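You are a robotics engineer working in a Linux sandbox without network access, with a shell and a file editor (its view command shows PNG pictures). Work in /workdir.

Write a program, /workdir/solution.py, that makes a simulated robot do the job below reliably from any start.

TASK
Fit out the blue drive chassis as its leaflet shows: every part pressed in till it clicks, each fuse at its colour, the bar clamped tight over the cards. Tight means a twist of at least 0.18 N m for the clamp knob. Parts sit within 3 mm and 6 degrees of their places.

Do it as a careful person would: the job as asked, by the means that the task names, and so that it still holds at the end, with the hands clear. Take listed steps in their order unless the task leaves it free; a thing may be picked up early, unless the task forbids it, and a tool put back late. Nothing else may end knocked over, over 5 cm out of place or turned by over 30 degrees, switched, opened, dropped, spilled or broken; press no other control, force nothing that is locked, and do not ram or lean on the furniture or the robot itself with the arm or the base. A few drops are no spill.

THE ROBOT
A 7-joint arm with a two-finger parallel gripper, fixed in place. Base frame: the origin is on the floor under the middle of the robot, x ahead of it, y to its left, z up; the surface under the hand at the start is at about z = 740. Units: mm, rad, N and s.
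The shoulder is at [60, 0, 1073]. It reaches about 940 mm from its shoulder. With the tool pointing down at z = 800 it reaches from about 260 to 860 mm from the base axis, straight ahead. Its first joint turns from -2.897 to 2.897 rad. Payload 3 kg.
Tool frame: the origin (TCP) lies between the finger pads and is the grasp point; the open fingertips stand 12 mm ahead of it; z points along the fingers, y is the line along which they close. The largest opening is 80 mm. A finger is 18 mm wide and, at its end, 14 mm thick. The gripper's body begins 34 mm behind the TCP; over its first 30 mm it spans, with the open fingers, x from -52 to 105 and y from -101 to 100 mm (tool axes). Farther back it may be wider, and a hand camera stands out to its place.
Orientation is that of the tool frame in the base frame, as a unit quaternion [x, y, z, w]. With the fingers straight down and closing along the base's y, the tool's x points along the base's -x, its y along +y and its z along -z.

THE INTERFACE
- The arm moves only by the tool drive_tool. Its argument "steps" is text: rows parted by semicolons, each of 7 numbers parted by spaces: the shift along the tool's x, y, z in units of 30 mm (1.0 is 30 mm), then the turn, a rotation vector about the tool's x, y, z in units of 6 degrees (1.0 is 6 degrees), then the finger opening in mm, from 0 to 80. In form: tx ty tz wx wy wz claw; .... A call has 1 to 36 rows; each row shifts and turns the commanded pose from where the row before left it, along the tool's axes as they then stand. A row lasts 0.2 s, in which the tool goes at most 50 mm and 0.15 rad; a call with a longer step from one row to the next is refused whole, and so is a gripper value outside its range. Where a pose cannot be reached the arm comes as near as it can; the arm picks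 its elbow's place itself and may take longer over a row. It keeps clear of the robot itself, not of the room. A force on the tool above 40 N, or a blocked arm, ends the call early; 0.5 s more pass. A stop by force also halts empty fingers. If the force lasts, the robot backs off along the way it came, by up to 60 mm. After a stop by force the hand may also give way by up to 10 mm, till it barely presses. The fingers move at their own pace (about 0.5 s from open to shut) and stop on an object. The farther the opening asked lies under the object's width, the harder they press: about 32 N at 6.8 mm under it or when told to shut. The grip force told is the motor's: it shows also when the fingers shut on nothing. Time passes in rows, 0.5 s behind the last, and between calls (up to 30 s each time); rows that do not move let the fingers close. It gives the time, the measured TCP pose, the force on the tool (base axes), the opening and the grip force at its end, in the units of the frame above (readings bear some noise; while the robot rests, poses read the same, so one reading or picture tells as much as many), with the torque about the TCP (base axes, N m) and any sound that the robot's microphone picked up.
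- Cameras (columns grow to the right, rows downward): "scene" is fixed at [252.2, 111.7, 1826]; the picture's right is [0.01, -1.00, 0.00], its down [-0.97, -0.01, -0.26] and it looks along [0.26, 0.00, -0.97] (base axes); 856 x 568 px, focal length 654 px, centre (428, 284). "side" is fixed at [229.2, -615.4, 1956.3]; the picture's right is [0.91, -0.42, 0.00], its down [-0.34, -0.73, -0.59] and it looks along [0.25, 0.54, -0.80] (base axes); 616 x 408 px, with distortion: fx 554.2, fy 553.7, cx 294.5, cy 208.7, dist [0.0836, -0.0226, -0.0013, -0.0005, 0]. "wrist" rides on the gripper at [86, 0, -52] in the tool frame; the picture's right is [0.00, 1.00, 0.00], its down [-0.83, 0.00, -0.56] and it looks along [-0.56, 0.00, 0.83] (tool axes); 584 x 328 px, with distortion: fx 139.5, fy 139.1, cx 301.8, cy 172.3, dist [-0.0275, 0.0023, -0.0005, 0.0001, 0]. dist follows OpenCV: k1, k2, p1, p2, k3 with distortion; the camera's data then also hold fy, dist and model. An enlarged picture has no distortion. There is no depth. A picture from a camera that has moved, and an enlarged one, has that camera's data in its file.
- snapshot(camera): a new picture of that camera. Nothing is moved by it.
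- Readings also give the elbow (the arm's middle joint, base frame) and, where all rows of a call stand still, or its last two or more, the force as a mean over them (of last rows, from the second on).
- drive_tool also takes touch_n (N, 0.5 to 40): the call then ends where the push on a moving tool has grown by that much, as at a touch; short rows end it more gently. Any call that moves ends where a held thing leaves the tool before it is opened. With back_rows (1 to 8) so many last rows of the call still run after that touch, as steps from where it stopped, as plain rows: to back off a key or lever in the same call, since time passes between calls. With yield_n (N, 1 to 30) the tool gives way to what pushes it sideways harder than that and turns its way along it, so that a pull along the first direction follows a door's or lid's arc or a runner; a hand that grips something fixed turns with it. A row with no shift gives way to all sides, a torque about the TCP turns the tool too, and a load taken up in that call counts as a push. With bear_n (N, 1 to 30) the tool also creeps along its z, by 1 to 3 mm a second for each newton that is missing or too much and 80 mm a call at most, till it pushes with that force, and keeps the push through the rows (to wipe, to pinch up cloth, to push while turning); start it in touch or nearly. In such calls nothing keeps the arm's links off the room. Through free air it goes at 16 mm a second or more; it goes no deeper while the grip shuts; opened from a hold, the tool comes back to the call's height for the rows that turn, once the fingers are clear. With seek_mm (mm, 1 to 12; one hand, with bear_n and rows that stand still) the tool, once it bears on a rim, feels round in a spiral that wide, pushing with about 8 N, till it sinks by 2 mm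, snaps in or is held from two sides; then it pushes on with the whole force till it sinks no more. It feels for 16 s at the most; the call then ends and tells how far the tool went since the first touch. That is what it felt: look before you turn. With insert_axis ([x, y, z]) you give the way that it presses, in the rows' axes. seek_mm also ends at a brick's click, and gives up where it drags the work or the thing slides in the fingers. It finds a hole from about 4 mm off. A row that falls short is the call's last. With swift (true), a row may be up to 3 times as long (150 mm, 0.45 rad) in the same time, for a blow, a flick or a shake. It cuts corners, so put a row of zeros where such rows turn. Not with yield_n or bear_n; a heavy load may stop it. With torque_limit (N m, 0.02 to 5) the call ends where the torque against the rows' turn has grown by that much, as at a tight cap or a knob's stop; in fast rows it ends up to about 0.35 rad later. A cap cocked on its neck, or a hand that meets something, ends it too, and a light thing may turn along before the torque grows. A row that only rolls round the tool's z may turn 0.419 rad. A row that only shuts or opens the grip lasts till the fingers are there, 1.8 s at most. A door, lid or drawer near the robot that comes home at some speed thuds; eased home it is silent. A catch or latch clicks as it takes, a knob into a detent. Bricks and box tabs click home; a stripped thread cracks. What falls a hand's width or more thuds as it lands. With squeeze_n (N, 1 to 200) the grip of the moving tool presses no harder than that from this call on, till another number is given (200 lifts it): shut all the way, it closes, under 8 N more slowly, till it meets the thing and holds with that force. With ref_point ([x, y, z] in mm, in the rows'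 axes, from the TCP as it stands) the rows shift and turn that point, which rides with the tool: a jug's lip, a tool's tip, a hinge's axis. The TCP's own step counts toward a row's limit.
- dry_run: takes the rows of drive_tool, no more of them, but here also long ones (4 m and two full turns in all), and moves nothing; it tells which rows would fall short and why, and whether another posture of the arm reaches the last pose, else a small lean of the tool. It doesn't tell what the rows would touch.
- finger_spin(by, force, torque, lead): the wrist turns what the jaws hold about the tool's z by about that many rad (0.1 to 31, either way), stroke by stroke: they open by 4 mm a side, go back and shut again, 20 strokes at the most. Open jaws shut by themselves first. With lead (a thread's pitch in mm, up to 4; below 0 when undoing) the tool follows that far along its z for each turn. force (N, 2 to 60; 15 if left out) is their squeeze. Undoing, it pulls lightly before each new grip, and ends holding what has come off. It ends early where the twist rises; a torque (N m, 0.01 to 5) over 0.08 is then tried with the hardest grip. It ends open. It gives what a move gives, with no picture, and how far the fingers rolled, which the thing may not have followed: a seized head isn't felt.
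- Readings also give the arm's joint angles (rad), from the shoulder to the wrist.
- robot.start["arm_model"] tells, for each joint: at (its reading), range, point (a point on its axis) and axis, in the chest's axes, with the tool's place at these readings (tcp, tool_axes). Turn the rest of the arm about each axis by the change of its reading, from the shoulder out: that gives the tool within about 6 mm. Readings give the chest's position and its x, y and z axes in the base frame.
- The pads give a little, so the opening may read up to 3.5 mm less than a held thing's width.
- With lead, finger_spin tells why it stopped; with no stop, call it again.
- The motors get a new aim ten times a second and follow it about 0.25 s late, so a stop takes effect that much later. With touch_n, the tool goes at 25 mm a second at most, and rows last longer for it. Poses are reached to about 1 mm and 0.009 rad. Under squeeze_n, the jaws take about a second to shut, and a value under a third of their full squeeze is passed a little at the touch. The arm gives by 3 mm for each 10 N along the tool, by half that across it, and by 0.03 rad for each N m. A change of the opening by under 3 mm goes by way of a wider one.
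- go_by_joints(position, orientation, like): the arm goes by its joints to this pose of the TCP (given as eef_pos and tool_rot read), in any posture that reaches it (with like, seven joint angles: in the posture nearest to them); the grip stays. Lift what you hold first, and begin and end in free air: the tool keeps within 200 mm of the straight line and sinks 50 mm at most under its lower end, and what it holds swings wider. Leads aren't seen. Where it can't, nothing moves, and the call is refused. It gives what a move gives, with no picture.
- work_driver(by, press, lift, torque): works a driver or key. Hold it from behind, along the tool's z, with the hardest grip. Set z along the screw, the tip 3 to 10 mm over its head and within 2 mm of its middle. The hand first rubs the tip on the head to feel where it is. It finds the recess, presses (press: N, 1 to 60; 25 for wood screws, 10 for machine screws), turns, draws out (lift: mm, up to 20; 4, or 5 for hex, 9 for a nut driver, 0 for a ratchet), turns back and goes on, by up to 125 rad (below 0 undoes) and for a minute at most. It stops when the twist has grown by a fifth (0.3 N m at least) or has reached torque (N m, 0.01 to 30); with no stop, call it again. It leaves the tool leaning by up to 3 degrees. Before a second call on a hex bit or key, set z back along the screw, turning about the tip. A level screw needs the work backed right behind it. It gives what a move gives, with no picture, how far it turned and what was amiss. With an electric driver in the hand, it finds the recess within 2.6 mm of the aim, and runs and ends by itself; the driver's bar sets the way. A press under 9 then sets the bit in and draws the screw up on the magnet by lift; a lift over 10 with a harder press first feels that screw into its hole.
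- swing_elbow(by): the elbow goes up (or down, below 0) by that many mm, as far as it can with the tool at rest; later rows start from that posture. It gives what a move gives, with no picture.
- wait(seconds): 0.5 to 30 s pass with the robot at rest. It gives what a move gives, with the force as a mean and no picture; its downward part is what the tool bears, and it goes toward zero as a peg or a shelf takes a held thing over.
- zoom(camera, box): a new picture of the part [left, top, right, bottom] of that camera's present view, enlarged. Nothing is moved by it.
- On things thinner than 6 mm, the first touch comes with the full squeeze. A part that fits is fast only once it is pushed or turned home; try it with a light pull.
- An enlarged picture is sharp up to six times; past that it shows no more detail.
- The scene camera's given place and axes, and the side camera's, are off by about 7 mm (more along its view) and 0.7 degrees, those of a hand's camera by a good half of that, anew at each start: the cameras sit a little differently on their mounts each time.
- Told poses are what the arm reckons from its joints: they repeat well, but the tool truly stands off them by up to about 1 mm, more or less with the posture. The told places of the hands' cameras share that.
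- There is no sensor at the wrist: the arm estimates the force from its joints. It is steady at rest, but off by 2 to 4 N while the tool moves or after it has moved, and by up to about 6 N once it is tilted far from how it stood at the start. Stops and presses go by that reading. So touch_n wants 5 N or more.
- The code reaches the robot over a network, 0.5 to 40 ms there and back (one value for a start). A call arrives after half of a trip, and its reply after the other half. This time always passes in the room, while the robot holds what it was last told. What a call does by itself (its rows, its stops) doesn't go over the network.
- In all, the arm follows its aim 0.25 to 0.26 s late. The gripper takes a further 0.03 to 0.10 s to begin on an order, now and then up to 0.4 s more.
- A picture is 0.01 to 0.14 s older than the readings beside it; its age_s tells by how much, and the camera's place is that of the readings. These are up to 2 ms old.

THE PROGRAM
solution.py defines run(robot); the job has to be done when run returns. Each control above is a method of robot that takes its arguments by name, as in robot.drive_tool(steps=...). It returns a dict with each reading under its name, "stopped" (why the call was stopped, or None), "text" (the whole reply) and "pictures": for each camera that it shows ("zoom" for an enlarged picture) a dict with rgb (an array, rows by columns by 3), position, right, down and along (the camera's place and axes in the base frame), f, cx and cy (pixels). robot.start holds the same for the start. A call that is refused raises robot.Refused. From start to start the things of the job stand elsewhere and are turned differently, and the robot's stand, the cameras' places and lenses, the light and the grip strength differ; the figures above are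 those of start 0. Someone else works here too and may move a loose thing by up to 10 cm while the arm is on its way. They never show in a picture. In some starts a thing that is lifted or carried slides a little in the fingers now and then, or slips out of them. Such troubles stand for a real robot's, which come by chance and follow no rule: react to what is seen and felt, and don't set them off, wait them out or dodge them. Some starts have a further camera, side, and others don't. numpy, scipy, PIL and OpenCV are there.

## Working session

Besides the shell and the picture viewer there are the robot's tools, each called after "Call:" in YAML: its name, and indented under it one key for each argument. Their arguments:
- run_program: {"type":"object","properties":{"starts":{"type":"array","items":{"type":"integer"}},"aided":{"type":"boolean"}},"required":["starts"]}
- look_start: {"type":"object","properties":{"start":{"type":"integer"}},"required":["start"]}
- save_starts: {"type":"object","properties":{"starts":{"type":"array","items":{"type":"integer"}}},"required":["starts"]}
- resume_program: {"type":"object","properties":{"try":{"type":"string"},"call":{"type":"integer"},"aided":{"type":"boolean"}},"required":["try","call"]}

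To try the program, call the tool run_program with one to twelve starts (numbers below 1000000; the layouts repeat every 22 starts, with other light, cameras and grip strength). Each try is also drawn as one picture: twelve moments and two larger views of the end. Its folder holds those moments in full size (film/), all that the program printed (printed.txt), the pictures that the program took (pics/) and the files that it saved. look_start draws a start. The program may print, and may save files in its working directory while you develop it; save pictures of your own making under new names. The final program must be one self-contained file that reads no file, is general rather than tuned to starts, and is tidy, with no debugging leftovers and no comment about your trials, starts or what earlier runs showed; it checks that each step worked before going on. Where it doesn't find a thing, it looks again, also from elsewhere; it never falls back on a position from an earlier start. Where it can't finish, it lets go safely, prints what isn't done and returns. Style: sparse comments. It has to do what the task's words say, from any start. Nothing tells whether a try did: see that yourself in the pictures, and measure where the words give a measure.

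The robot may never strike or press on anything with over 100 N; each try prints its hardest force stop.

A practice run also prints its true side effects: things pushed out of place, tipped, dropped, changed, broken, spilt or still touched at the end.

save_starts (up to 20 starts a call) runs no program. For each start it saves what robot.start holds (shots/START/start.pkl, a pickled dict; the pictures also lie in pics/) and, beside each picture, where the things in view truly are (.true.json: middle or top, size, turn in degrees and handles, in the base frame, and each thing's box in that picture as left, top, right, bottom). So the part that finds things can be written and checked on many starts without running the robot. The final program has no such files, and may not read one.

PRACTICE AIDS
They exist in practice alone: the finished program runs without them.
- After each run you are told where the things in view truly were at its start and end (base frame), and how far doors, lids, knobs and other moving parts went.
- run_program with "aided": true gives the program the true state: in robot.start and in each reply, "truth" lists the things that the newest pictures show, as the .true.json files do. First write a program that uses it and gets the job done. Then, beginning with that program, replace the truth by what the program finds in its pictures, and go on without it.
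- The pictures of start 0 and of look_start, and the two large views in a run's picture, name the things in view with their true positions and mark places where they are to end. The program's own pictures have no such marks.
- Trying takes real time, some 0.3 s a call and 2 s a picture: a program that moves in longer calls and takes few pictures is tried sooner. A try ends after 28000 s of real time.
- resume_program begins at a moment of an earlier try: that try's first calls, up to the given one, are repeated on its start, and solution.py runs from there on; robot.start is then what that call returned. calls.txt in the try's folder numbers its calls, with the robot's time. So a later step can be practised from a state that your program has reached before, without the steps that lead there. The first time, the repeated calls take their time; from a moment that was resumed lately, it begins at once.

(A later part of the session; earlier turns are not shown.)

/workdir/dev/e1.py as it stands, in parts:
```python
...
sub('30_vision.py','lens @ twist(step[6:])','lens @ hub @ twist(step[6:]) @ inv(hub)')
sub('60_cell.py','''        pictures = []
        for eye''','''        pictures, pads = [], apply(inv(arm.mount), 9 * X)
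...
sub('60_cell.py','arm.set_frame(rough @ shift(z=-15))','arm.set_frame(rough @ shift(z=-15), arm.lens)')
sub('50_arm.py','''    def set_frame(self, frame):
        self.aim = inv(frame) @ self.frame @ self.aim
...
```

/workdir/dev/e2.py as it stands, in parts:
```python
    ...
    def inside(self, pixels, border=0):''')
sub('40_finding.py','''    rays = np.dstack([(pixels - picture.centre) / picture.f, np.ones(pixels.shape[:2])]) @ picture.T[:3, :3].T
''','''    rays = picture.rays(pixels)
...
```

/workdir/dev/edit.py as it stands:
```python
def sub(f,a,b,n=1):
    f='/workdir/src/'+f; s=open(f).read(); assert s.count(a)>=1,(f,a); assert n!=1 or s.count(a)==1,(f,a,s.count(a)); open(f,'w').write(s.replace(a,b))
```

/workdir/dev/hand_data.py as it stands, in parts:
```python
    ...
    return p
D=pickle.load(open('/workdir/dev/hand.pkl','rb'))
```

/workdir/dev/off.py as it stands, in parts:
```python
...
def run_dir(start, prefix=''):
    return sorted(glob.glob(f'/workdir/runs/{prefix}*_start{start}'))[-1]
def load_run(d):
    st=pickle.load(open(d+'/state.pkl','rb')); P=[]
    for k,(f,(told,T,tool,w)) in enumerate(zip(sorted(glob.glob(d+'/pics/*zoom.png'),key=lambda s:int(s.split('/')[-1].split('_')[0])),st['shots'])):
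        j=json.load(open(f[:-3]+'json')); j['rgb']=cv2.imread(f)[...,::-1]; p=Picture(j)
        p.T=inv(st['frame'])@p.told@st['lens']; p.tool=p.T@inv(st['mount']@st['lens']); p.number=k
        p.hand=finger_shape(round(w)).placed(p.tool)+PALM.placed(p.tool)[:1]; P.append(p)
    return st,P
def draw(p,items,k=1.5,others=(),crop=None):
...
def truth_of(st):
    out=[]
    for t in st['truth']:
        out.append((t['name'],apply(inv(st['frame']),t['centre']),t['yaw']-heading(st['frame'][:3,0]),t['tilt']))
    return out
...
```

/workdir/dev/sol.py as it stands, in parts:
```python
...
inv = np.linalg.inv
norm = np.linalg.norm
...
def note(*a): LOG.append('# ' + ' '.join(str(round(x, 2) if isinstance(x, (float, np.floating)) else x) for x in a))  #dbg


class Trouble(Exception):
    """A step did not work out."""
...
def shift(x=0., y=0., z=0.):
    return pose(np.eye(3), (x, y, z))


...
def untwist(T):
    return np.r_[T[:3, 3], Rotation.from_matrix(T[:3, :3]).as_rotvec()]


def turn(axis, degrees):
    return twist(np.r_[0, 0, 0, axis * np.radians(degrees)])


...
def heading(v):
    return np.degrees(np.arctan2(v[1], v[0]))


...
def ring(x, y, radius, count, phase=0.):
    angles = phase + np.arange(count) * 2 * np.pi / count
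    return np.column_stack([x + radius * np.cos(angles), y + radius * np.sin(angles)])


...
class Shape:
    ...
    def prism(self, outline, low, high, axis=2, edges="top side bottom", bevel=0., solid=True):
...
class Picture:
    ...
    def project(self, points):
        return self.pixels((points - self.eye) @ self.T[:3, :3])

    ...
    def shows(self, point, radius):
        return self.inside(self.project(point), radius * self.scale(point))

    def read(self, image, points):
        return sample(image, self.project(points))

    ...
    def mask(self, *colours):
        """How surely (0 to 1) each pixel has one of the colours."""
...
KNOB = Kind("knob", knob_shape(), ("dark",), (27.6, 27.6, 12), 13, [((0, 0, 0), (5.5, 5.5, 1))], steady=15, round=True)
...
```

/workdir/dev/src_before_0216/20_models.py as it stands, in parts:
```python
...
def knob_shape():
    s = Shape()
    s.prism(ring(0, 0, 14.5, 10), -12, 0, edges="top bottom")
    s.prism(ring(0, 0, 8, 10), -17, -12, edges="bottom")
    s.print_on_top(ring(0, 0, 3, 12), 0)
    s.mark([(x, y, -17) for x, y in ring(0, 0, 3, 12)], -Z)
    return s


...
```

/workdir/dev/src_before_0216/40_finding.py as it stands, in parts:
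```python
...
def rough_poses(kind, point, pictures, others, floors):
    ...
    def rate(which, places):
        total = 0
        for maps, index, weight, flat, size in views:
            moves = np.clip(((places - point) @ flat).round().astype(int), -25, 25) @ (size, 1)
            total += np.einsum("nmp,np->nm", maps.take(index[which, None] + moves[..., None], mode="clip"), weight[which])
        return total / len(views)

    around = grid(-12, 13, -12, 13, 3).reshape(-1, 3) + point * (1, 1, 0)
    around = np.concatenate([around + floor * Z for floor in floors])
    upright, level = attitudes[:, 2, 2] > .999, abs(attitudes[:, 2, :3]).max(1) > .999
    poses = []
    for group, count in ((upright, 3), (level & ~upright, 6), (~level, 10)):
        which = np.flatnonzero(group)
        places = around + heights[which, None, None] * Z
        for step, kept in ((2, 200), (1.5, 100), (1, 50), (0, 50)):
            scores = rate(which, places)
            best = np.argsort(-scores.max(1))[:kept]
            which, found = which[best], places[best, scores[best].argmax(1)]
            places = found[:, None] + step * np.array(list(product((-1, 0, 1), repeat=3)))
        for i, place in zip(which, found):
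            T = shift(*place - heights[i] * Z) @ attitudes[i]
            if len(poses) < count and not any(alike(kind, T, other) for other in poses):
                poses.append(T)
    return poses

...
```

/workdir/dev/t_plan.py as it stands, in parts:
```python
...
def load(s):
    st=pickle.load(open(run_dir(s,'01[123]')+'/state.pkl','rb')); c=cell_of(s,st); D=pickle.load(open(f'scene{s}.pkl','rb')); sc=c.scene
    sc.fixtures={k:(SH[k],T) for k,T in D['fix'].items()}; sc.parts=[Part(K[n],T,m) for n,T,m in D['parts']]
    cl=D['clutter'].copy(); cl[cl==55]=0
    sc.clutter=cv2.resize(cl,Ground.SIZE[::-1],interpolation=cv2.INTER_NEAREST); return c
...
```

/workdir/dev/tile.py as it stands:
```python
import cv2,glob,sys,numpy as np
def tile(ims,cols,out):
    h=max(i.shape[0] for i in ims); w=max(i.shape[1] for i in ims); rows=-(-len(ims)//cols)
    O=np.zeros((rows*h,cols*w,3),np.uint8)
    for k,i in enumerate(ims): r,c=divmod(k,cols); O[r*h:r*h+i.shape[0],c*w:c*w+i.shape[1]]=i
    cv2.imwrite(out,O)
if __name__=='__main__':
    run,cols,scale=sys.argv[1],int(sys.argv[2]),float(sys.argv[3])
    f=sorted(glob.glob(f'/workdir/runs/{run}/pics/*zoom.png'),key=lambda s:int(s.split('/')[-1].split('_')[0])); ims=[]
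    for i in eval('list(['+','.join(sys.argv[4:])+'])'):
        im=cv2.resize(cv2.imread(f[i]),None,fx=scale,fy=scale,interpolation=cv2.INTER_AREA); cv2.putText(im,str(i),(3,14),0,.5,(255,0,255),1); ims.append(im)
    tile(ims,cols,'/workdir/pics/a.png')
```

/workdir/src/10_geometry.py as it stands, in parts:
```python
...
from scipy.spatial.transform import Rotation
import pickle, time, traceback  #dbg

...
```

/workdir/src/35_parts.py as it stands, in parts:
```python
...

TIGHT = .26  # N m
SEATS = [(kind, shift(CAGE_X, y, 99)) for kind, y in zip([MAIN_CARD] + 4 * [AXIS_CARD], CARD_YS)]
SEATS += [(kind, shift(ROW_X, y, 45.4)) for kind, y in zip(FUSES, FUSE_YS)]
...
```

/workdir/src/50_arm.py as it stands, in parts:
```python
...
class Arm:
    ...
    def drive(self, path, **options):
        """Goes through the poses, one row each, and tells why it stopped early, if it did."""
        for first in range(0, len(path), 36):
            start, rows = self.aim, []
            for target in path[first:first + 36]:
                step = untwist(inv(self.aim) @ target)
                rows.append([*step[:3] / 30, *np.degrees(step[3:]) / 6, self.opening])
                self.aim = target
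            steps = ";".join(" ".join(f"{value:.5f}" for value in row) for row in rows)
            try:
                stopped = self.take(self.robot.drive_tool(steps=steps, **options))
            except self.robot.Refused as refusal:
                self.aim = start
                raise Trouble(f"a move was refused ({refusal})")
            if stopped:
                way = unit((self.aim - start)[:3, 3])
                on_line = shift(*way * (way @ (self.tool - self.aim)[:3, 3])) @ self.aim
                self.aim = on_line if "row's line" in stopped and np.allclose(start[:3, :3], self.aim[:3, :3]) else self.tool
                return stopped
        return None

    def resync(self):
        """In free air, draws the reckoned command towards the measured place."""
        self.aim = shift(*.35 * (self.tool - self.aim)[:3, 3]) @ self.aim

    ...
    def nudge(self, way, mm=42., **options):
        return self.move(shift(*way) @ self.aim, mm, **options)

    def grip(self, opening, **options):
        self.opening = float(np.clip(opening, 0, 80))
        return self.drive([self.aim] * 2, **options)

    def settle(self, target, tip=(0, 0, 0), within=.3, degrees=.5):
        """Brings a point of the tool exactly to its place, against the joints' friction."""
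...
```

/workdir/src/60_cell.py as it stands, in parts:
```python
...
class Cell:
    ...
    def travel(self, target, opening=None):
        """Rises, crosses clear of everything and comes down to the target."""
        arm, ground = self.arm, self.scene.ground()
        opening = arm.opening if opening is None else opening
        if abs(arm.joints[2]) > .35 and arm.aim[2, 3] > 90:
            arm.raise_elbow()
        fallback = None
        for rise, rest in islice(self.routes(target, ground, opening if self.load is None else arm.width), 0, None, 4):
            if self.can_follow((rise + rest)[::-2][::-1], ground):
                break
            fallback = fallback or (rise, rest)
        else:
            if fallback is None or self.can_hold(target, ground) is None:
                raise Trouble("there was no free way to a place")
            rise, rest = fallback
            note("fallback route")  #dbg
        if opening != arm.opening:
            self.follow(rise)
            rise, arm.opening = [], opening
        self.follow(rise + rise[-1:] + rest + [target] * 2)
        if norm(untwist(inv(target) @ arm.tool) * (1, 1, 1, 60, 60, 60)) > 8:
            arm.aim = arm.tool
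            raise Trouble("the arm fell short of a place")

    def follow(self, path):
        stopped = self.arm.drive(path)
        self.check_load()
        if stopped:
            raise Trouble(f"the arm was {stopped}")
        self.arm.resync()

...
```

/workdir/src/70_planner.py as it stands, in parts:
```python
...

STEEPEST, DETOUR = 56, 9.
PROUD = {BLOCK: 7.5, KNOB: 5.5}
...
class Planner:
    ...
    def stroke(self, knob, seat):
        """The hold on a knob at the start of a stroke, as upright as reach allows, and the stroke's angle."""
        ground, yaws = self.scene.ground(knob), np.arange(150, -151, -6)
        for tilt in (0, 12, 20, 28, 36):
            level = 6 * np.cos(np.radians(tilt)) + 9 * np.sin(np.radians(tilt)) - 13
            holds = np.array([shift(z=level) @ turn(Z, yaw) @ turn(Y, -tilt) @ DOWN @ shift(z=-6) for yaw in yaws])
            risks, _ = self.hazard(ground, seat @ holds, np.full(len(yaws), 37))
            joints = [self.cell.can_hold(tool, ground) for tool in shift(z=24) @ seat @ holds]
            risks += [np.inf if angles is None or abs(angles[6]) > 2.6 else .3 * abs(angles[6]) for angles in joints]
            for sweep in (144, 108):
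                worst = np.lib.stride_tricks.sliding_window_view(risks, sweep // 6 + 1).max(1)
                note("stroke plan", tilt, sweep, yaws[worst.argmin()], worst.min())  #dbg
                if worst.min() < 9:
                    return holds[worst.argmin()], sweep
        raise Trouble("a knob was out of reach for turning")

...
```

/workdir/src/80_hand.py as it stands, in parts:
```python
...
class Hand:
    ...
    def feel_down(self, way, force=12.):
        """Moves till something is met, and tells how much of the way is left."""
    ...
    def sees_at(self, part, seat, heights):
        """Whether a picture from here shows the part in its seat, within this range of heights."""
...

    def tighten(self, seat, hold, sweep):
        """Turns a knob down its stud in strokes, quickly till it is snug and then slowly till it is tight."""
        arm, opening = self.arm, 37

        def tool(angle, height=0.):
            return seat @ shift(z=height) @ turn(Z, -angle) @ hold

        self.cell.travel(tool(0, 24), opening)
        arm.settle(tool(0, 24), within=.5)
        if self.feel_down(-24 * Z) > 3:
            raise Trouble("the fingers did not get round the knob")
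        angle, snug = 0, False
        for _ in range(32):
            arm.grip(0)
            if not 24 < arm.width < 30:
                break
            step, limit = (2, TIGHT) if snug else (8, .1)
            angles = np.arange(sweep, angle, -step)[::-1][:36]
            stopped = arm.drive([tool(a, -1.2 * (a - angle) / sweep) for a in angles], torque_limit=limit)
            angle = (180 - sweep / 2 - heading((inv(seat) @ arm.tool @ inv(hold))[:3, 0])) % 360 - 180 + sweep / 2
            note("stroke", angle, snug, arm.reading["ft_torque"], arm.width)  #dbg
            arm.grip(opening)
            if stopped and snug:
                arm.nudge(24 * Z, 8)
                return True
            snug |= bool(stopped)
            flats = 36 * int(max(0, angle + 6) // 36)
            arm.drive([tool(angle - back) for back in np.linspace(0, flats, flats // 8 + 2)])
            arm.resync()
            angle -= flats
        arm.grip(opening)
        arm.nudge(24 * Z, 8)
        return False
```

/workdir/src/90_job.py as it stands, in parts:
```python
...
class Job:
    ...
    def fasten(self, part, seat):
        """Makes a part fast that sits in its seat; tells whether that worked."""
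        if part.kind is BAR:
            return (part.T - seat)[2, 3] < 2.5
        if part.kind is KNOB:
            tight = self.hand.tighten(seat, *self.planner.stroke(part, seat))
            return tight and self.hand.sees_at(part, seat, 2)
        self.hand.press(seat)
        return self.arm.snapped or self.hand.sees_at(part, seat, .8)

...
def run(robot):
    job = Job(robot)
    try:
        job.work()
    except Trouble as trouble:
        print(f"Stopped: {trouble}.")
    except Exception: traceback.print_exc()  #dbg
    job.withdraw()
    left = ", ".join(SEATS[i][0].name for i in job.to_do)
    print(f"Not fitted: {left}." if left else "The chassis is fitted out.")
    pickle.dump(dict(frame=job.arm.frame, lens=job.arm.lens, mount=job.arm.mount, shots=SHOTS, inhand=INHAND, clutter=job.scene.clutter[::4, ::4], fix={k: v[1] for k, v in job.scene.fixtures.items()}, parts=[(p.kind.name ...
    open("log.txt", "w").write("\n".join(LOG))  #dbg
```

```bash
cd /workdir; sed "s/\['mean force.*\]'\]//" runs/017_start9/printed.txt | cut -c1-150 | head -110
```

```text
time_s: 841.9
eef_pos: [486.1, 646.5, 866.3]
tool_rot: [-0.559, 0.829, 0.004, -0.003]
ft_force: [-1.0, 0.3, -2.5]
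mean force: [-0.58, -0.51, -2.39]
ft_torque: [0.17, -0.06, -0.01]
gripper_width: 27.5
gripper_force: 20.6
joint angles: [0.942, 0.984, 0.072, 1.073, -0.059, 1.087, -0.175]
elbow: [236.0, 253.1, 1180.0]
chest position: [0.1, -0.2, 1072.8]
chest axes: [[1.0, 0.0, 0.0], [0.0, 1.0, 0.0], [0.0, 0.0, 1.0]]
['stopped', 'text', 'time_s', 'eef_pos', 'tool_rot', 'ft_force', 'mean force', 'ft_torque', 'gripper_width', 'gripper_force', 'joint angles', 'elbow',
wait 844.4 [486.1, 646.5, 866.3] q7 -0.175 F [-1.5, -0.3, -2.5] T [0.29, -0.07, -0.09] 27.5 20.7 
wait 846.9 [486.1, 646.5, 866.3] q7 -0.175 F [-0.7, 0.1, -3.2] T [0.03, 0.08, -0.03] 27.5 21.2 
wait 849.5 [486.1, 646.5, 866.3] q7 -0.175 F [-0.8, 0.0, -1.2] T [0.11, 0.08, -0.05] 27.5 20.9 
wait 852.0 [486.1, 646.4, 866.3] q7 -0.175 F [-1.1, -0.4, -1.4] T [0.13, -0.02, -0.01] 27.5 21.5 
still 853.7 [486.1, 646.4, 866.3] q7 -0.175 F [-0.1, -0.2, -1.2] T [0.19, 0.04, -0.07] 27.5 20.5 
still 855.4 [486.1, 646.4, 866.3] q7 -0.175 F [-0.6, -1.3, -1.0] T [0.32, 0.2, 0.0] 27.5 21.2 
still 857.1 [486.1, 646.4, 866.3] q7 -0.175 F [-0.5, -0.9, -1.0] T [0.26, 0.01, 0.04] 27.5 21.5 
still 858.8 [486.1, 646.4, 866.3] q7 -0.175 F [-0.1, -2.2, -0.7] T [0.26, 0.05, 0.02] 27.5 21.3 
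grip 863.2 [485.2, 646.0, 865.8] q7 -1.155 F [-2.7, -4.8, -0.2] T [0.4, 0.04, 0.09] 28.4 21.6 
45 866.1 [485.6, 646.1, 865.8] q7 -0.419 F [-2.0, -6.1, -3.2] T [0.31, 0.04, 0.2] 28.4 20.7 
90 869.0 [485.9, 646.1, 865.8] q7 0.321 F [-2.2, -4.9, -2.1] T [0.19, 0.02, 0.09] 28.4 20.5 
135 871.9 [486.0, 645.7, 865.7] q7 1.061 F [-2.0, -4.4, -1.2] T [0.19, 0.05, 0.11] 28.4 21.1 
back 877.5 [485.5, 646.3, 866.1] q7 -1.147 F [-0.8, -1.5, -1.9] T [0.17, 0.04, -0.07] 37.4 0.0 []
grip 878.7 [485.5, 645.9, 866.3] q7 -1.14 F [-1.2, -3.3, -1.7] T [0.15, 0.27, 0.11] 28.4 21.2 
180 881.6 [485.7, 646.0, 866.2] q7 -0.403 F [-3.1, -4.6, -3.2] T [0.22, -0.18, 0.02] 28.4 21.3 
225 884.5 [486.0, 645.9, 866.1] q7 0.337 F [-3.6, -3.5, -1.7] T [0.08, 0.09, -0.01] 28.4 20.9 
270 887.4 [486.0, 645.6, 866.0] q7 1.068 F [-4.6, -5.4, -0.5] T [0.28, -0.01, -0.03] 28.4 21.5 
back 893.4 [486.1, 646.8, 866.4] q7 -1.134 F [-1.4, 0.4, -2.9] T [0.15, -0.04, -0.05] 37.4 0.1 []
grip 894.5 [485.1, 646.5, 866.2] q7 -1.134 F [-4.6, -5.4, -1.1] T [0.29, -0.08, -0.08] 28.4 20.9 
279 896.2 [485.2, 646.6, 866.2] q7 -0.986 F [-3.6, -2.2, -1.1] T [0.27, -0.05, 0.02] 28.4 21.3 
288 897.9 [485.4, 646.6, 866.2] q7 -0.838 F [-4.2, -2.9, -1.5] T [0.19, -0.15, 0.02] 28.4 20.8 
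297 899.6 [485.5, 646.7, 866.1] q7 -0.684 F [-1.0, -3.1, -1.3] T [0.51, -0.01, -0.04] 28.4 20.9 
306 901.3 [485.6, 646.7, 866.1] q7 -0.543 F [-1.1, -1.1, -3.0] T [0.24, -0.09, -0.03] 28.4 21.0 
315 903.0 [485.7, 646.6, 865.7] q7 -0.393 F [-0.1, 0.4, -2.0] T [0.06, -0.05, -0.05] 28.4 20.8 
324 904.8 [485.8, 646.5, 865.7] q7 -0.25 F [-1.1, -0.5, -2.3] T [0.18, 0.2, -0.03] 28.4 21.1 
333 906.5 [485.9, 646.5, 865.6] q7 -0.098 F [-1.3, 1.6, -2.9] T [-0.19, -0.07, 0.01] 28.4 21.1 
342 908.2 [486.0, 646.4, 865.6] q7 0.047 F [-0.1, -1.9, -1.6] T [0.27, -0.08, -0.02] 28.4 21.1 
351 909.9 [486.2, 646.3, 865.6] q7 0.195 F [-0.8, -2.0, -0.3] T [0.25, -0.07, -0.07] 28.4 21.1 
360 911.6 [486.2, 646.2, 865.6] q7 0.342 F [-0.1, -2.5, -2.5] T [0.24, 0.01, 0.06] 28.4 20.5 
369 913.3 [486.2, 646.1, 865.5] q7 0.489 F [-1.8, -1.3, -2.5] T [0.16, -0.2, 0.06] 28.4 21.6 
378 915.0 [486.3, 646.0, 865.5] q7 0.641 F [-2.0, -6.6, -1.0] T [0.37, -0.23, 0.12] 28.4 20.8 
387 916.8 [486.3, 645.9, 865.5] q7 0.785 F [0.1, -3.6, -1.6] T [0.14, -0.09, -0.01] 28.4 21.3 
396 918.5 [486.3, 645.7, 865.4] q7 0.932 F [0.8, -5.8, -1.9] T [0.44, -0.23, 0.05] 28.4 20.8 
405 920.2 [486.3, 645.6, 865.7] q7 1.08 F [0.4, -4.1, -1.7] T [0.35, 0.02, -0.05] 28.4 21.0 
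back 925.2 [485.8, 646.5, 866.1] q7 -1.122 F [-0.2, -2.1, -1.8] T [0.19, 0.07, -0.14] 37.4 0.1 []
grip 926.3 [485.1, 646.2, 866.2] q7 -1.122 F [-1.3, -3.1, -2.7] T [0.35, 0.15, 0.01] 28.4 21.0 
414 928.0 [485.2, 646.2, 866.1] q7 -0.976 F [-6.2, -7.1, -2.1] T [0.54, -0.02, 0.01] 28.4 20.7 
423 929.8 [485.2, 646.3, 866.1] q7 -0.831 F [-2.0, -3.0, -2.1] T [0.27, -0.19, 0.08] 28.4 21.1 
432 931.5 [485.3, 646.3, 866.1] q7 -0.679 F [-0.5, -1.8, -2.6] T [0.22, -0.07, 0.11] 28.4 21.2 
441 933.2 [485.4, 646.3, 866.1] q7 -0.536 F [0.8, -1.8, -1.5] T [0.23, 0.21, 0.14] 28.4 21.2 
450 934.9 [485.5, 646.4, 866.1] q7 -0.384 F [-1.1, -0.3, -1.8] T [0.11, -0.06, 0.08] 28.2 21.3 
459 936.6 [485.6, 646.3, 866.1] q7 -0.236 F [-0.4, 1.2, -1.1] T [0.2, -0.05, -0.08] 27.1 21.1 
468 938.3 [485.9, 646.1, 866.3] q7 -0.094 F [-1.4, -1.0, -0.2] T [0.35, -0.08, 0.16] 26.4 21.5 
477 940.0 [486.0, 646.1, 866.3] q7 0.051 F [-1.0, -1.3, -0.7] T [0.34, 0.11, 0.1] 26.4 20.8 
486 941.7 [486.1, 646.1, 866.3] q7 0.195 F [0.3, 0.8, -1.7] T [0.43, -0.05, 0.3] 26.4 20.7 
495 943.5 [486.6, 646.5, 866.2] q7 0.346 F [1.1, -2.0, -2.2] T [0.25, -0.23, 0.25] 27.5 20.3 
504 945.2 [486.4, 646.2, 866.2] q7 0.497 F [0.4, -4.1, -1.6] T [-0.02, -0.08, 0.11] 28.4 21.1 
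513 946.9 [486.7, 646.1, 866.1] q7 0.628 F [0.5, -4.8, -2.2] T [0.28, 0.03, 0.29] 28.2 20.8 
522 948.6 [486.8, 645.9, 866.0] q7 0.778 F [1.0, -3.2, -3.7] T [0.2, -0.14, 0.04] 27.5 21.0 
531 950.3 [487.2, 645.8, 866.0] q7 0.925 F [-0.9, -7.9, 0.7] T [0.15, 0.1, 0.24] 26.4 20.7 
540 952.0 [486.6, 645.6, 865.9] q7 1.072 F [0.9, -4.1, -1.1] T [-0.06, 0.12, 0.04] 27.5 20.8 
back 957.3 [486.0, 646.0, 866.5] q7 -1.133 F [-1.4, -0.8, -2.1] T [0.16, -0.12, 0.06] 37.4 0.0 []
grip 958.4 [485.5, 646.1, 866.5] q7 -1.134 F [-3.2, -2.3, -1.9] T [0.39, -0.14, 0.08] 27.5 20.3 
549 960.1 [485.6, 646.1, 866.4] q7 -0.99 F [-2.9, -3.5, -0.4] T [-0.05, -0.12, 0.25] 28.2 21.4 
558 961.8 [485.5, 646.4, 866.3] q7 -0.836 F [-6.1, -5.5, 0.6] T [0.24, -0.19, 0.19] 28.4 21.2 
567 963.5 [485.4, 646.9, 866.4] q7 -0.684 F [-5.9, -5.0, -1.0] T [0.45, -0.33, 0.0] 27.5 20.7 
576 965.2 [485.5, 646.8, 866.4] q7 -0.543 F [-1.4, -0.1, -0.5] T [0.17, -0.05, 0.05] 26.4 21.4 
585 967.0 [485.7, 646.5, 866.4] q7 -0.4 F [-0.7, -1.6, -0.9] T [0.1, 0.0, 0.15] 27.3 21.2 
594 968.7 [485.8, 646.7, 866.4] q7 -0.25 F [-1.3, -1.0, -0.4] T [0.1, -0.08, 0.18] 28.2 21.4 
603 970.4 [485.9, 646.8, 866.3] q7 -0.098 F [-1.4, -1.9, -0.9] T [0.46, -0.09, 0.11] 28.4 21.1 
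612 972.1 [486.1, 646.8, 866.3] q7 0.047 F [-1.0, -1.6, -1.0] T [0.07, -0.16, 0.02] 27.7 21.3 
621 973.8 [486.2, 646.6, 866.2] q7 0.202 F [-0.2, -1.2, -1.0] T [0.08, 0.48, 0.0] 26.4 21.3 
630 975.5 [486.1, 646.3, 866.4] q7 0.344 F [-3.0, -5.4, -0.5] T [0.39, -0.2, 0.15] 27.3 21.3 
639 977.2 [486.5, 646.4, 866.4] q7 0.49 F [1.0, -1.9, -0.9] T [0.39, -0.06, 0.13] 28.2 21.2 
648 978.9 [486.5, 646.2, 866.3] q7 0.641 F [1.6, -1.9, -2.8] T [0.04, -0.03, 0.16] 28.4 20.7 
657 980.6 [487.0, 645.9, 866.2] q7 0.791 F [1.1, -3.0, -0.8] T [0.36, -0.03, -0.05] 27.7 21.4 
666 982.4 [487.3, 645.7, 866.2] q7 0.937 F [0.7, -6.1, -0.8] T [0.07, -0.14, -0.01] 26.6 21.2 
675 984.1 [486.6, 645.5, 866.1] q7 1.079 F [4.4, -2.4, -1.6] T [0.25, 0.12, 0.18] 27.1 20.8 
back 989.2 [486.2, 646.6, 866.5] q7 -1.131 F [-1.0, -0.8, -2.2] T [0.28, -0.08, 0.04] 37.2 0.1 []
grip 990.3 [485.6, 646.3, 866.2] q7 -1.124 F [-2.6, -4.1, 0.0] T [0.23, 0.07, 0.17] 27.3 20.9 
684 992.0 [485.7, 646.1, 866.1] q7 -0.981 F [-2.0, -5.1, -1.0] T [0.24, 0.11, 0.22] 28.2 21.2 
693 993.7 [485.6, 646.4, 866.0] q7 -0.827 F [-4.7, -5.6, 0.4] T [0.13, -0.3, 0.06] 28.4 21.2 
702 995.5 [485.5, 646.2, 865.9] q7 -0.679 F [-1.1, 0.0, -2.6] T [0.14, 0.25, 0.05] 27.9 20.9 
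711 997.2 [485.6, 646.0, 865.9] q7 -0.525 F [-4.1, -2.2, -1.8] T [0.11, -0.2, -0.14] 26.6 20.4 
720 998.9 [485.7, 646.4, 865.9] q7 -0.389 F [-1.0, -2.5, -2.3] T [0.33, -0.02, 0.24] 27.1 21.0 
729 1000.6 [485.8, 646.1, 865.9] q7 -0.239 F [-0.3, -0.8, -1.3] T [0.22, 0.04, 0.06] 27.9 21.2 
738 1002.3 [485.9, 646.1, 865.8] q7 -0.091 F [0.8, -3.3, -2.0] T [0.39, 0.23, -0.09] 28.4 20.8 
747 1004.0 [486.0, 646.4, 865.7] q7 0.059 F [-0.9, -1.4, -2.0] T [0.41, 0.2, -0.12] 27.9 21.7 
756 1006.5 [486.0, 646.2, 865.7] q7 0.197 F [-3.7, -3.0, -2.4] T [0.23, -0.32, -0.13] 26.8 20.7 
765 1008.2 [486.4, 646.4, 865.9] q7 0.333 F [0.3, -3.1, -1.4] T [0.22, -0.03, 0.26] 26.8 21.0 
774 1009.9 [486.6, 646.3, 866.3] q7 0.485 F [2.6, -2.8, -2.8] T [0.15, -0.04, 0.26] 27.9 21.5 
783 1011.6 [486.8, 646.2, 866.4] q7 0.632 F [3.1, -1.5, -2.8] T [0.15, -0.08, 0.14] 28.4 21.1 
792 1013.4 [487.1, 646.0, 866.7] q7 0.782 F [0.9, -4.6, -1.2] T [0.1, 0.14, 0.15] 27.9 21.3 
801 1015.1 [486.9, 645.7, 866.9] q7 0.934 F [2.8, -3.2, -2.3] T [0.01, 0.01, 0.01] 26.8 21.1 
810 1016.8 [487.2, 645.4, 866.9] q7 1.07 F [3.9, -5.6, -3.4] T [0.37, -0.02, 0.28] 26.8 20.9 
back 1023.6 [486.5, 646.3, 866.0] q7 -1.127 F [-1.6, -0.9, -3.3] T [0.22, -0.16, -0.08] 36.7 0.0 []
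grip 1024.7 [485.6, 645.7, 866.0] q7 -1.129 F [0.1, -3.6, -3.7] T [0.2, 0.24, 0.21] 26.8 21.0 
819 1026.5 [485.4, 646.1, 866.0] q7 -0.986 F [-4.0, -3.5, -1.5] T [0.02, 0.01, 0.26] 27.9 20.7 
828 1028.2 [485.3, 646.7, 866.0] q7 -0.838 F [-4.2, -4.8, 1.0] T [0.1, -0.09, 0.12] 28.4 20.7 
837 1029.9 [485.4, 647.1, 866.1] q7 -0.686 F [-2.8, -3.9, -0.7] T [0.26, -0.26, -0.16] 27.9 21.4 
846 1031.6 [485.5, 647.1, 866.1] q7 -0.539 F [1.2, -0.2, -1.0] T [0.32, 0.27, -0.24] 27.1 21.3 
855 1033.3 [485.7, 647.0, 866.1] q7 -0.396 F [-2.0, -2.0, -1.7] T [0.49, 0.01, 0.35] 26.6 21.1 
864 1035.0 [485.8, 646.9, 865.9] q7 -0.246 F [1.1, -0.2, -3.5] T [0.05, -0.02, 0.23] 27.7 21.0 
873 1036.7 [486.0, 646.8, 865.9] q7 -0.099 F [-0.7, -1.2, -2.3] T [0.05, -0.18, 0.07] 28.4 21.3 
882 1038.5 [486.2, 646.6, 865.9] q7 0.056 F [0.2, -0.3, -1.6] T [0.2, 0.07, 0.16] 28.2 20.9 
891 1040.2 [486.2, 646.4, 865.8] q7 0.202 F [0.7, -1.9, -1.4] T [0.31, 0.16, 0.03] 27.3 20.8 
900 1041.9 [486.3, 646.3, 865.7] q7 0.339 F [1.0, -2.8, -2.2] T [-0.07, -0.1, 0.25] 26.4 21.0 
```

```bash
cd /workdir && cat > /tmp/e3.py <<'EOF'
import sys; sys.path.insert(0,'/workdir/dev')
from edit import sub
s=open('/workdir/src/80_hand.py').read()
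a=s.index('    def tighten')
s=s[:a]+'''    def tighten(self, seat, hold, sweep):
        """Turns a knob down its stud in strokes; tells whether it ended tight.

        The jaws are the torque limiter. They ride over the knob's corners at 0.25 to 0.35 N m,
        which shows in their opening.
        """
        arm, slips = self.arm, 0

        def tool(angle, height=0.):
            return seat @ shift(z=height) @ turn(Z, -angle) @ hold

        def arc(first, last, sinking):
            return [tool(angle, -sinking * angle / sweep) for angle in np.linspace(first, last, abs(last - first) // 8 + 2)]

        self.cell.travel(tool(0, 24), KNOB_OPENING)
        arm.settle(tool(0, 24), within=.5)
        if self.feel_down(-24 * Z) > 3:
            raise Trouble("the fingers did not get round the knob")
        for _ in range(3000 // sweep):
            widths, arm.opening = [], 0
            for first, last in ((0, sweep - 30), (sweep - 30, sweep - 15), (sweep - 15, sweep)):
                stopped = arm.drive(arc(first, last, 1), squeeze_n=26)
                widths.append(arm.width)
                if stopped:
                    break
            note("stroke", widths, arm.reading["ft_torque"], stopped)  #dbg
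            slips = slips + 1 if np.ptp(widths) > .9 else 0
            arm.grip(KNOB_OPENING, squeeze_n=200)
            if slips == 2 or stopped or min(widths) < 22:
                break
            self.cell.follow(arc(sweep, 0, 0))
        arm.nudge(24 * Z, 8)
        return slips == 2


'''
open('/workdir/src/80_hand.py','w').write(s)
sub('35_parts.py','TIGHT = .26  # N m\n','')
sub('70_planner.py','STEEPEST, DETOUR = 56, 9.','STEEPEST, DETOUR, KNOB_OPENING = 56, 9., 37')
sub('70_planner.py','np.full(len(yaws), 37)','np.full(len(yaws), KNOB_OPENING)')
sub('70_planner.py','for sweep in (144, 108):','for sweep in (156, 120, 96):')
sub('70_planner.py','''                note("stroke plan", tilt, sweep, yaws[worst.argmin()], worst.min())  #dbg
                if worst.min() < 9:
''','''                if worst.min() < 9:
                    note("stroke plan", tilt, sweep, yaws[worst.argmin()], worst.min())  #dbg
''')
sub('90_job.py','self.hand.sees_at(part, seat, 2)','self.hand.sees_at(part, seat, 1.5)')
sub('20_models.py','s.prism(ring(0, 0, 14.5, 10), -12, 0, edges="top bottom")','s.prism(ring(0, 0, 14.5, 10), -12, 0, edges="top bottom")')
sub('50_arm.py','''                raise Trouble(f"a move was refused ({refusal})")
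''','''                raise Trouble(f"a move was refused ({refusal})")
            if not stopped and "out of reach" in self.reading["text"] and self.miss(self.aim) > 3:
                stopped = "stopped at the end of its reach"
''')
sub('50_arm.py','''    def resync(self):''','''    def miss(self, target):
        """How far the tool is from a pose; a degree counts as a mm."""
        way = untwist(inv(target) @ self.tool)
        return norm(np.r_[way[:3], np.degrees(way[3:])])

    def resync(self):''')
sub('60_cell.py','''        if norm(untwist(inv(target) @ arm.tool) * (1, 1, 1, 60, 60, 60)) > 8:
''','''        if arm.miss(target) > 8:
''')
EOF
python3 /tmp/e3.py && ./build.sh dev; tail -n +14 dev/t_stock.out; grep -i "knob\|dark" dev/scene13.log | cut -c1-200
```

```text
2329 solution.py
13 t58 miss ['knob'] bad [('knob', np.float64(240.2))] ex 17 merits 84 79 76 80 82 89 87 112 113 114 113 88 75 84 91 93
# spots dark [[-138, -451, 20], [-267, 71, 18], [-138, -469, 8], [-132, -370, 20], [-216, -67, 17], [126, -133, 30], [-231, -76, 19], [-54, -436, 22], [-138, -433, 33]]
# examine [-138.   -451.     20.45] [('relay', np.float64(-0.04), np.float64(0.0)), ('knob', np.float64(0.03), np.float64(0.13))] [18, 20, 19]
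# examine [-267.     71.     18.48] [('relay', np.float64(0.06), np.float64(0.01)), ('knob', np.float64(0.84), np.float64(0.33))] [6, 7]
# found knob [-269.53   70.52   10.79] up [ 0.01 -0.01  1.  ] yaw 12.06 merit 0.84
# examine [-138.   -469.      8.33] [('relay', np.float64(-0.04), np.float64(0.02)), ('knob', np.float64(-0.05), np.float64(0.07))] [19, 9]
# examine [-132.   -370.     19.53] [('relay', np.float64(0.91), np.float64(0.07)), ('knob', np.float64(0.39), np.float64(0.07))] [18, 19, 20]
# examine [-216.    -67.     16.99] [('relay', np.float64(0.93), np.float64(0.08)), ('knob', np.float64(0.23), np.float64(0.0))] [30, 32, 31]
# examine [ 126.   -133.     30.01] [('relay', np.float64(-0.16), np.float64(0.01)), ('knob', np.float64(-0.09), np.float64(0.04))] [10, 11, 0]
# examine [ -54.   -436.     22.16] [('relay', np.float64(0.23), np.float64(0.01)), ('knob', np.float64(0.08), np.float64(0.05))] [20, 9]
# examine [ -56.67 -448.07   22.48] [('relay', np.float64(0.34), np.float64(0.02)), ('knob', np.float64(0.31), np.float64(0.0))] [9]
# examine [-138. -433.   33.] [('relay', np.float64(-0.05), np.float64(0.0)), ('knob', np.float64(0.04), np.float64(0.07))] [18, 20, 19]
```

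```bash
cd /workdir/dev && pgrep -af t_stock; cat t_stock.out | wc -l; python3 - <<'EOF'
from off import *
st,P=load_run(run_dir(13,'01[123]'))
for t in truth_of(st): print(t[0],t[1],round(t[3]))
D=pickle.load(open('bak/scene13.pkl','rb'))
for n,T,m in D['parts']: print(n,T[:3,3],round(m,2))
EOF
```

```text
14
retaining bar [-162.6   -16.21   14.23] 0
main card [-45.28 282.53  47.29] 2
axis card [-26.78 336.23  47.48] 2
axis card [-66.62 223.18  47.08] 2
axis card [-36.74 307.96  47.38] 2
axis card [-56.66 251.44  47.18] 2
yellow fuse [ -98.09 -265.28   20.34] 0
green fuse [ -97.48 -311.24   20.17] 0
orange fuse [ -97.28 -219.32   20.5 ] 0
relay [-224.23  -67.7    16.04] 0
relay [-134.4  -379.02   14.93] 0
terminal block [  45.19 -389.3    10.89] 0
terminal block [-172.95 -224.07   11.49] 0
terminal block [-160.81 -169.65   11.68] 0
terminal block [  80.59 -368.13    2.97] 90
clamp knob [-266.54  310.73    7.39] 0
axis card [-66.93 224.14  90.15] 0.84
axis card [-57.13 252.18  89.83] 0.79
main card [-46.86 281.2   89.89] 0.76
axis card [-37.02 308.94  89.77] 0.8
axis card [-26.8  337.26  89.54] 0.82
bar [-163.62  -16.78   19.06] 0.89
yellow fuse [ -99.14 -264.71   37.91] 0.87
terminal block [-162.51 -168.63   27.15] 1.12
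terminal block [-174.72 -222.96   27.2 ] 1.13
terminal block [  77.3  -381.03    4.7 ] 1.14
terminal block [  43.97 -388.32   26.28] 1.13
green fuse [ -99.36 -310.44   37.74] 0.88
orange fuse [ -99.23 -218.72   38.35] 0.75
knob [-269.61   70.55   16.79] 0.84
relay [-135.82 -378.54   34.41] 0.91
relay [-225.25  -67.33   35.05] 0.93
```

```bash
cd /workdir/dev && pkill -f t_stock.py; free -m | head -2; python3 - <<'EOF'
from off import *
st,P=load_run(run_dir(13,'01[123]'))
pt=np.array([-266.5,310.7,10])
print(heading(st['frame'][:3,0]), st['frame'][:3,3])
ims=[]
for p in P[:17]:
    if p.shows(pt,0): print(p.number,p.eye,p.project(pt),p.mask('dark')[tuple(p.project(pt).astype(int)[::-1])]); ims.append(draw(p,[(KNOB.shape,shift(-266.5,310.7,17))],1.2))
cv2.imwrite('../pics/a.png',np.vstack(ims[:3]))
EOF
```

```text
               total        used        free      shared  buff/cache   available
Mem:            3984        3010         919          13         278         974
45.12453289767829 [482.28 588.63 741.72]
6 [-225.51  219.01  385.81] [391.9  133.34] 1.0
```

View /workdir/pics/a.png

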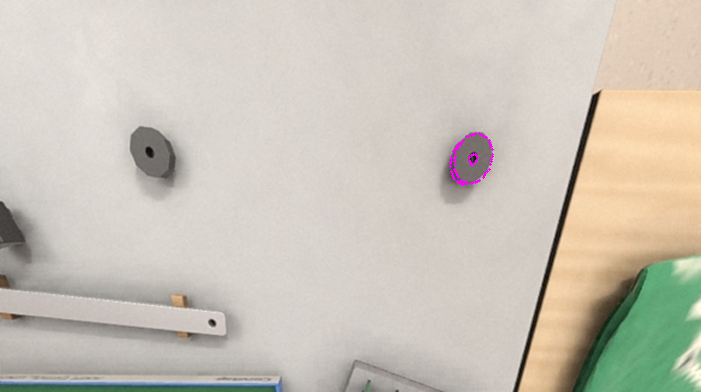

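```bash
cd /workdir && cat > /tmp/e4.py <<'EOF'
import sys; sys.path.insert(0,'/workdir/dev')
from edit import sub
sub('40_finding.py','''            scores = rate(which, places)
''','''            scores = np.concatenate([rate(which[i:i + 20], places[i:i + 20]) for i in range(0, len(which), 20)])
''')
sub('10_geometry.py','import pickle, time, traceback  #dbg','import pickle, time, traceback, resource  #dbg')
sub('90_job.py','''    open("log.txt", "w")''','''    print("cpu", round(time.process_time()), "MB", resource.getrusage(0).ru_maxrss // 1000)  #dbg
    open("log.txt", "w")''')
EOF
python3 /tmp/e4.py && ./build.sh dev
```

```text
2330 solution.py
```

Call:
run_program:
  starts: [9,1]

```text
start 9: the program ran to its end; ended at 1338 s after 776 calls; force stops 0; side effects: none; picture: runs/018_start9/film.png
truly, at the start (base frame, mm): retaining bar middle [246.0, 596.0, 756.0], turned -45.0 degrees; main card middle [125.0, 810.0, 788.0], turned -48.0 degrees; axis card middle [87.0, 852.0, 788.0], turned -48.0 degrees; axis card middle [167.0, 763.0, 788.0], turned -48.0 degrees; axis card middle [107.0, 830.0, 788.0], turned -48.0 degrees; axis card middle [147.0, 786.0, 788.0], turned -48.0 degrees; yellow fuse middle [495.0, 438.0, 763.0], turned -45.0 degrees; green fuse middle [471.0, 306.0, 744.0], turned -140.0 degrees; orange fuse middle [462.0, 471.0, 763.0], turned -45.0 degrees; relay middle [724.0, 595.0, 758.0], turned -67.0 degrees; relay middle [512.0, 592.0, 758.0], turned -122.0 degrees; terminal block middle [201.0, 491.0, 754.0], turned 161.0 degrees; terminal block middle [311.0, 594.0, 754.0], turned -142.0 degrees; terminal block middle [707.0, 532.0, 754.0], turned -2.0 degrees; terminal block middle [429.0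, 511.0, 754.0], turned 43.0 degrees; clamp knob middle [59.0, 703.0, 748.0], turned -126.0 degrees
truly, at the end (base frame, mm): retaining bar middle [407.0, 725.0, 844.0], turned -45.0 degrees; main card middle [361.0, 771.0, 797.0], turned -45.0 degrees; axis card middle [454.0, 678.0, 797.0], turned -45.0 degrees; axis card middle [386.0, 746.0, 797.0], turned -45.0 degrees; axis card middle [431.0, 701.0, 797.0], turned -45.0 degrees; axis card middle [409.0, 723.0, 797.0], turned -45.0 degrees; yellow fuse middle [249.0, 744.0, 770.0], turned 135.0 degrees; green fuse middle [268.0, 725.0, 769.0], turned -45.0 degrees; orange fuse middle [287.0, 706.0, 770.0], turned -45.0 degrees; relay middle [346.0, 648.0, 772.0], turned -45.0 degrees; relay middle [314.0, 679.0, 772.0], turned 135.0 degrees; terminal block middle [371.0, 622.0, 768.0], turned 135.0 degrees; terminal block middle [390.0, 602.0, 768.0], turned 134.0 degrees; terminal block middle [429.0, 564.0, 768.0], turned 134.0 degrees; terminal block middle [409.0, 583.0, 768.0], turned 134.0 degrees; clamp knob middle [327.0, 804.0, 856.0], turned 168.0 degrees
At 1118 s the arm fell short of a place.
The chassis is fitted out.
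cpu 147 MB 1845

start 1: the program ran to its end; ended at 1254 s after 725 calls; force stops 0; side effects: none; picture: runs/018_start1/film.png
truly, at the start (base frame, mm): retaining bar middle [596.0, -185.0, 756.0], turned -132.0 degrees; main card middle [845.0, -144.0, 788.0], turned -113.0 degrees; axis card middle [868.0, -92.0, 788.0], turned -113.0 degrees; axis card middle [820.0, -202.0, 788.0], turned -113.0 degrees; axis card middle [856.0, -119.0, 788.0], turned -113.0 degrees; axis card middle [832.0, -174.0, 788.0], turned -113.0 degrees; yellow fuse middle [518.0, -435.0, 746.0], turned 44.0 degrees; green fuse middle [393.0, -500.0, 763.0], turned -139.0 degrees; orange fuse middle [479.0, -212.0, 744.0], turned 129.0 degrees; relay middle [380.0, -340.0, 758.0], turned 122.0 degrees; relay middle [347.0, -448.0, 758.0], turned 54.0 degrees; terminal block middle [438.0, -289.0, 754.0], turned 56.0 degrees; terminal block middle [493.0, -138.0, 754.0], turned 44.0 degrees; terminal block middle [307.0, -355.0, 754.0], turned -59.0 degrees; terminal block middle [291.0, -516.0, 754.0], turned -110.0 degrees; clamp knob middle [735.0, -85.0, 748.0], turned -1.0 degrees
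truly, at the end (base frame, mm): retaining bar middle [689.0, -372.0, 844.0], turned 45.0 degrees; main card middle [735.0, -326.0, 797.0], turned -135.0 degrees; axis card middle [666.0, -396.0, 797.0], turned -135.0 degrees; axis card middle [688.0, -373.0, 798.0], turned -135.0 degrees; axis card middle [643.0, -419.0, 798.0], turned -136.0 degrees; axis card middle [711.0, -350.0, 797.0], turned -135.0 degrees; yellow fuse middle [709.0, -214.0, 769.0], turned 45.0 degrees; green fuse middle [690.0, -233.0, 770.0], turned 45.0 degrees; orange fuse middle [671.0, -252.0, 770.0], turned 45.0 degrees; relay middle [644.0, -278.0, 772.0], turned -135.0 degrees; relay middle [612.0, -310.0, 772.0], turned -135.0 degrees; terminal block middle [529.0, -393.0, 768.0], turned 45.0 degrees; terminal block middle [548.0, -374.0, 768.0], turned -135.0 degrees; terminal block middle [586.0, -336.0, 768.0], turned 45.0 degrees; terminal block middle [567.0, -355.0, 768.0], turned -135.0 degrees; clamp knob middle [610.0, -450.0, 856.0], turned 76.0 degrees
solution.py:2016: RuntimeWarning: Mean of empty slice.
  note("sight", picture.number, part.kind.name, untwist(inv(part.T) @ tries[best]) * (1, 1, 1, 57, 57, 57), len(marks[best]), marks[best].mean())  #dbg
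  ret = ret.dtype.type(ret / rcount)
The chassis is fitted out.
cpu 141 MB 1828
```

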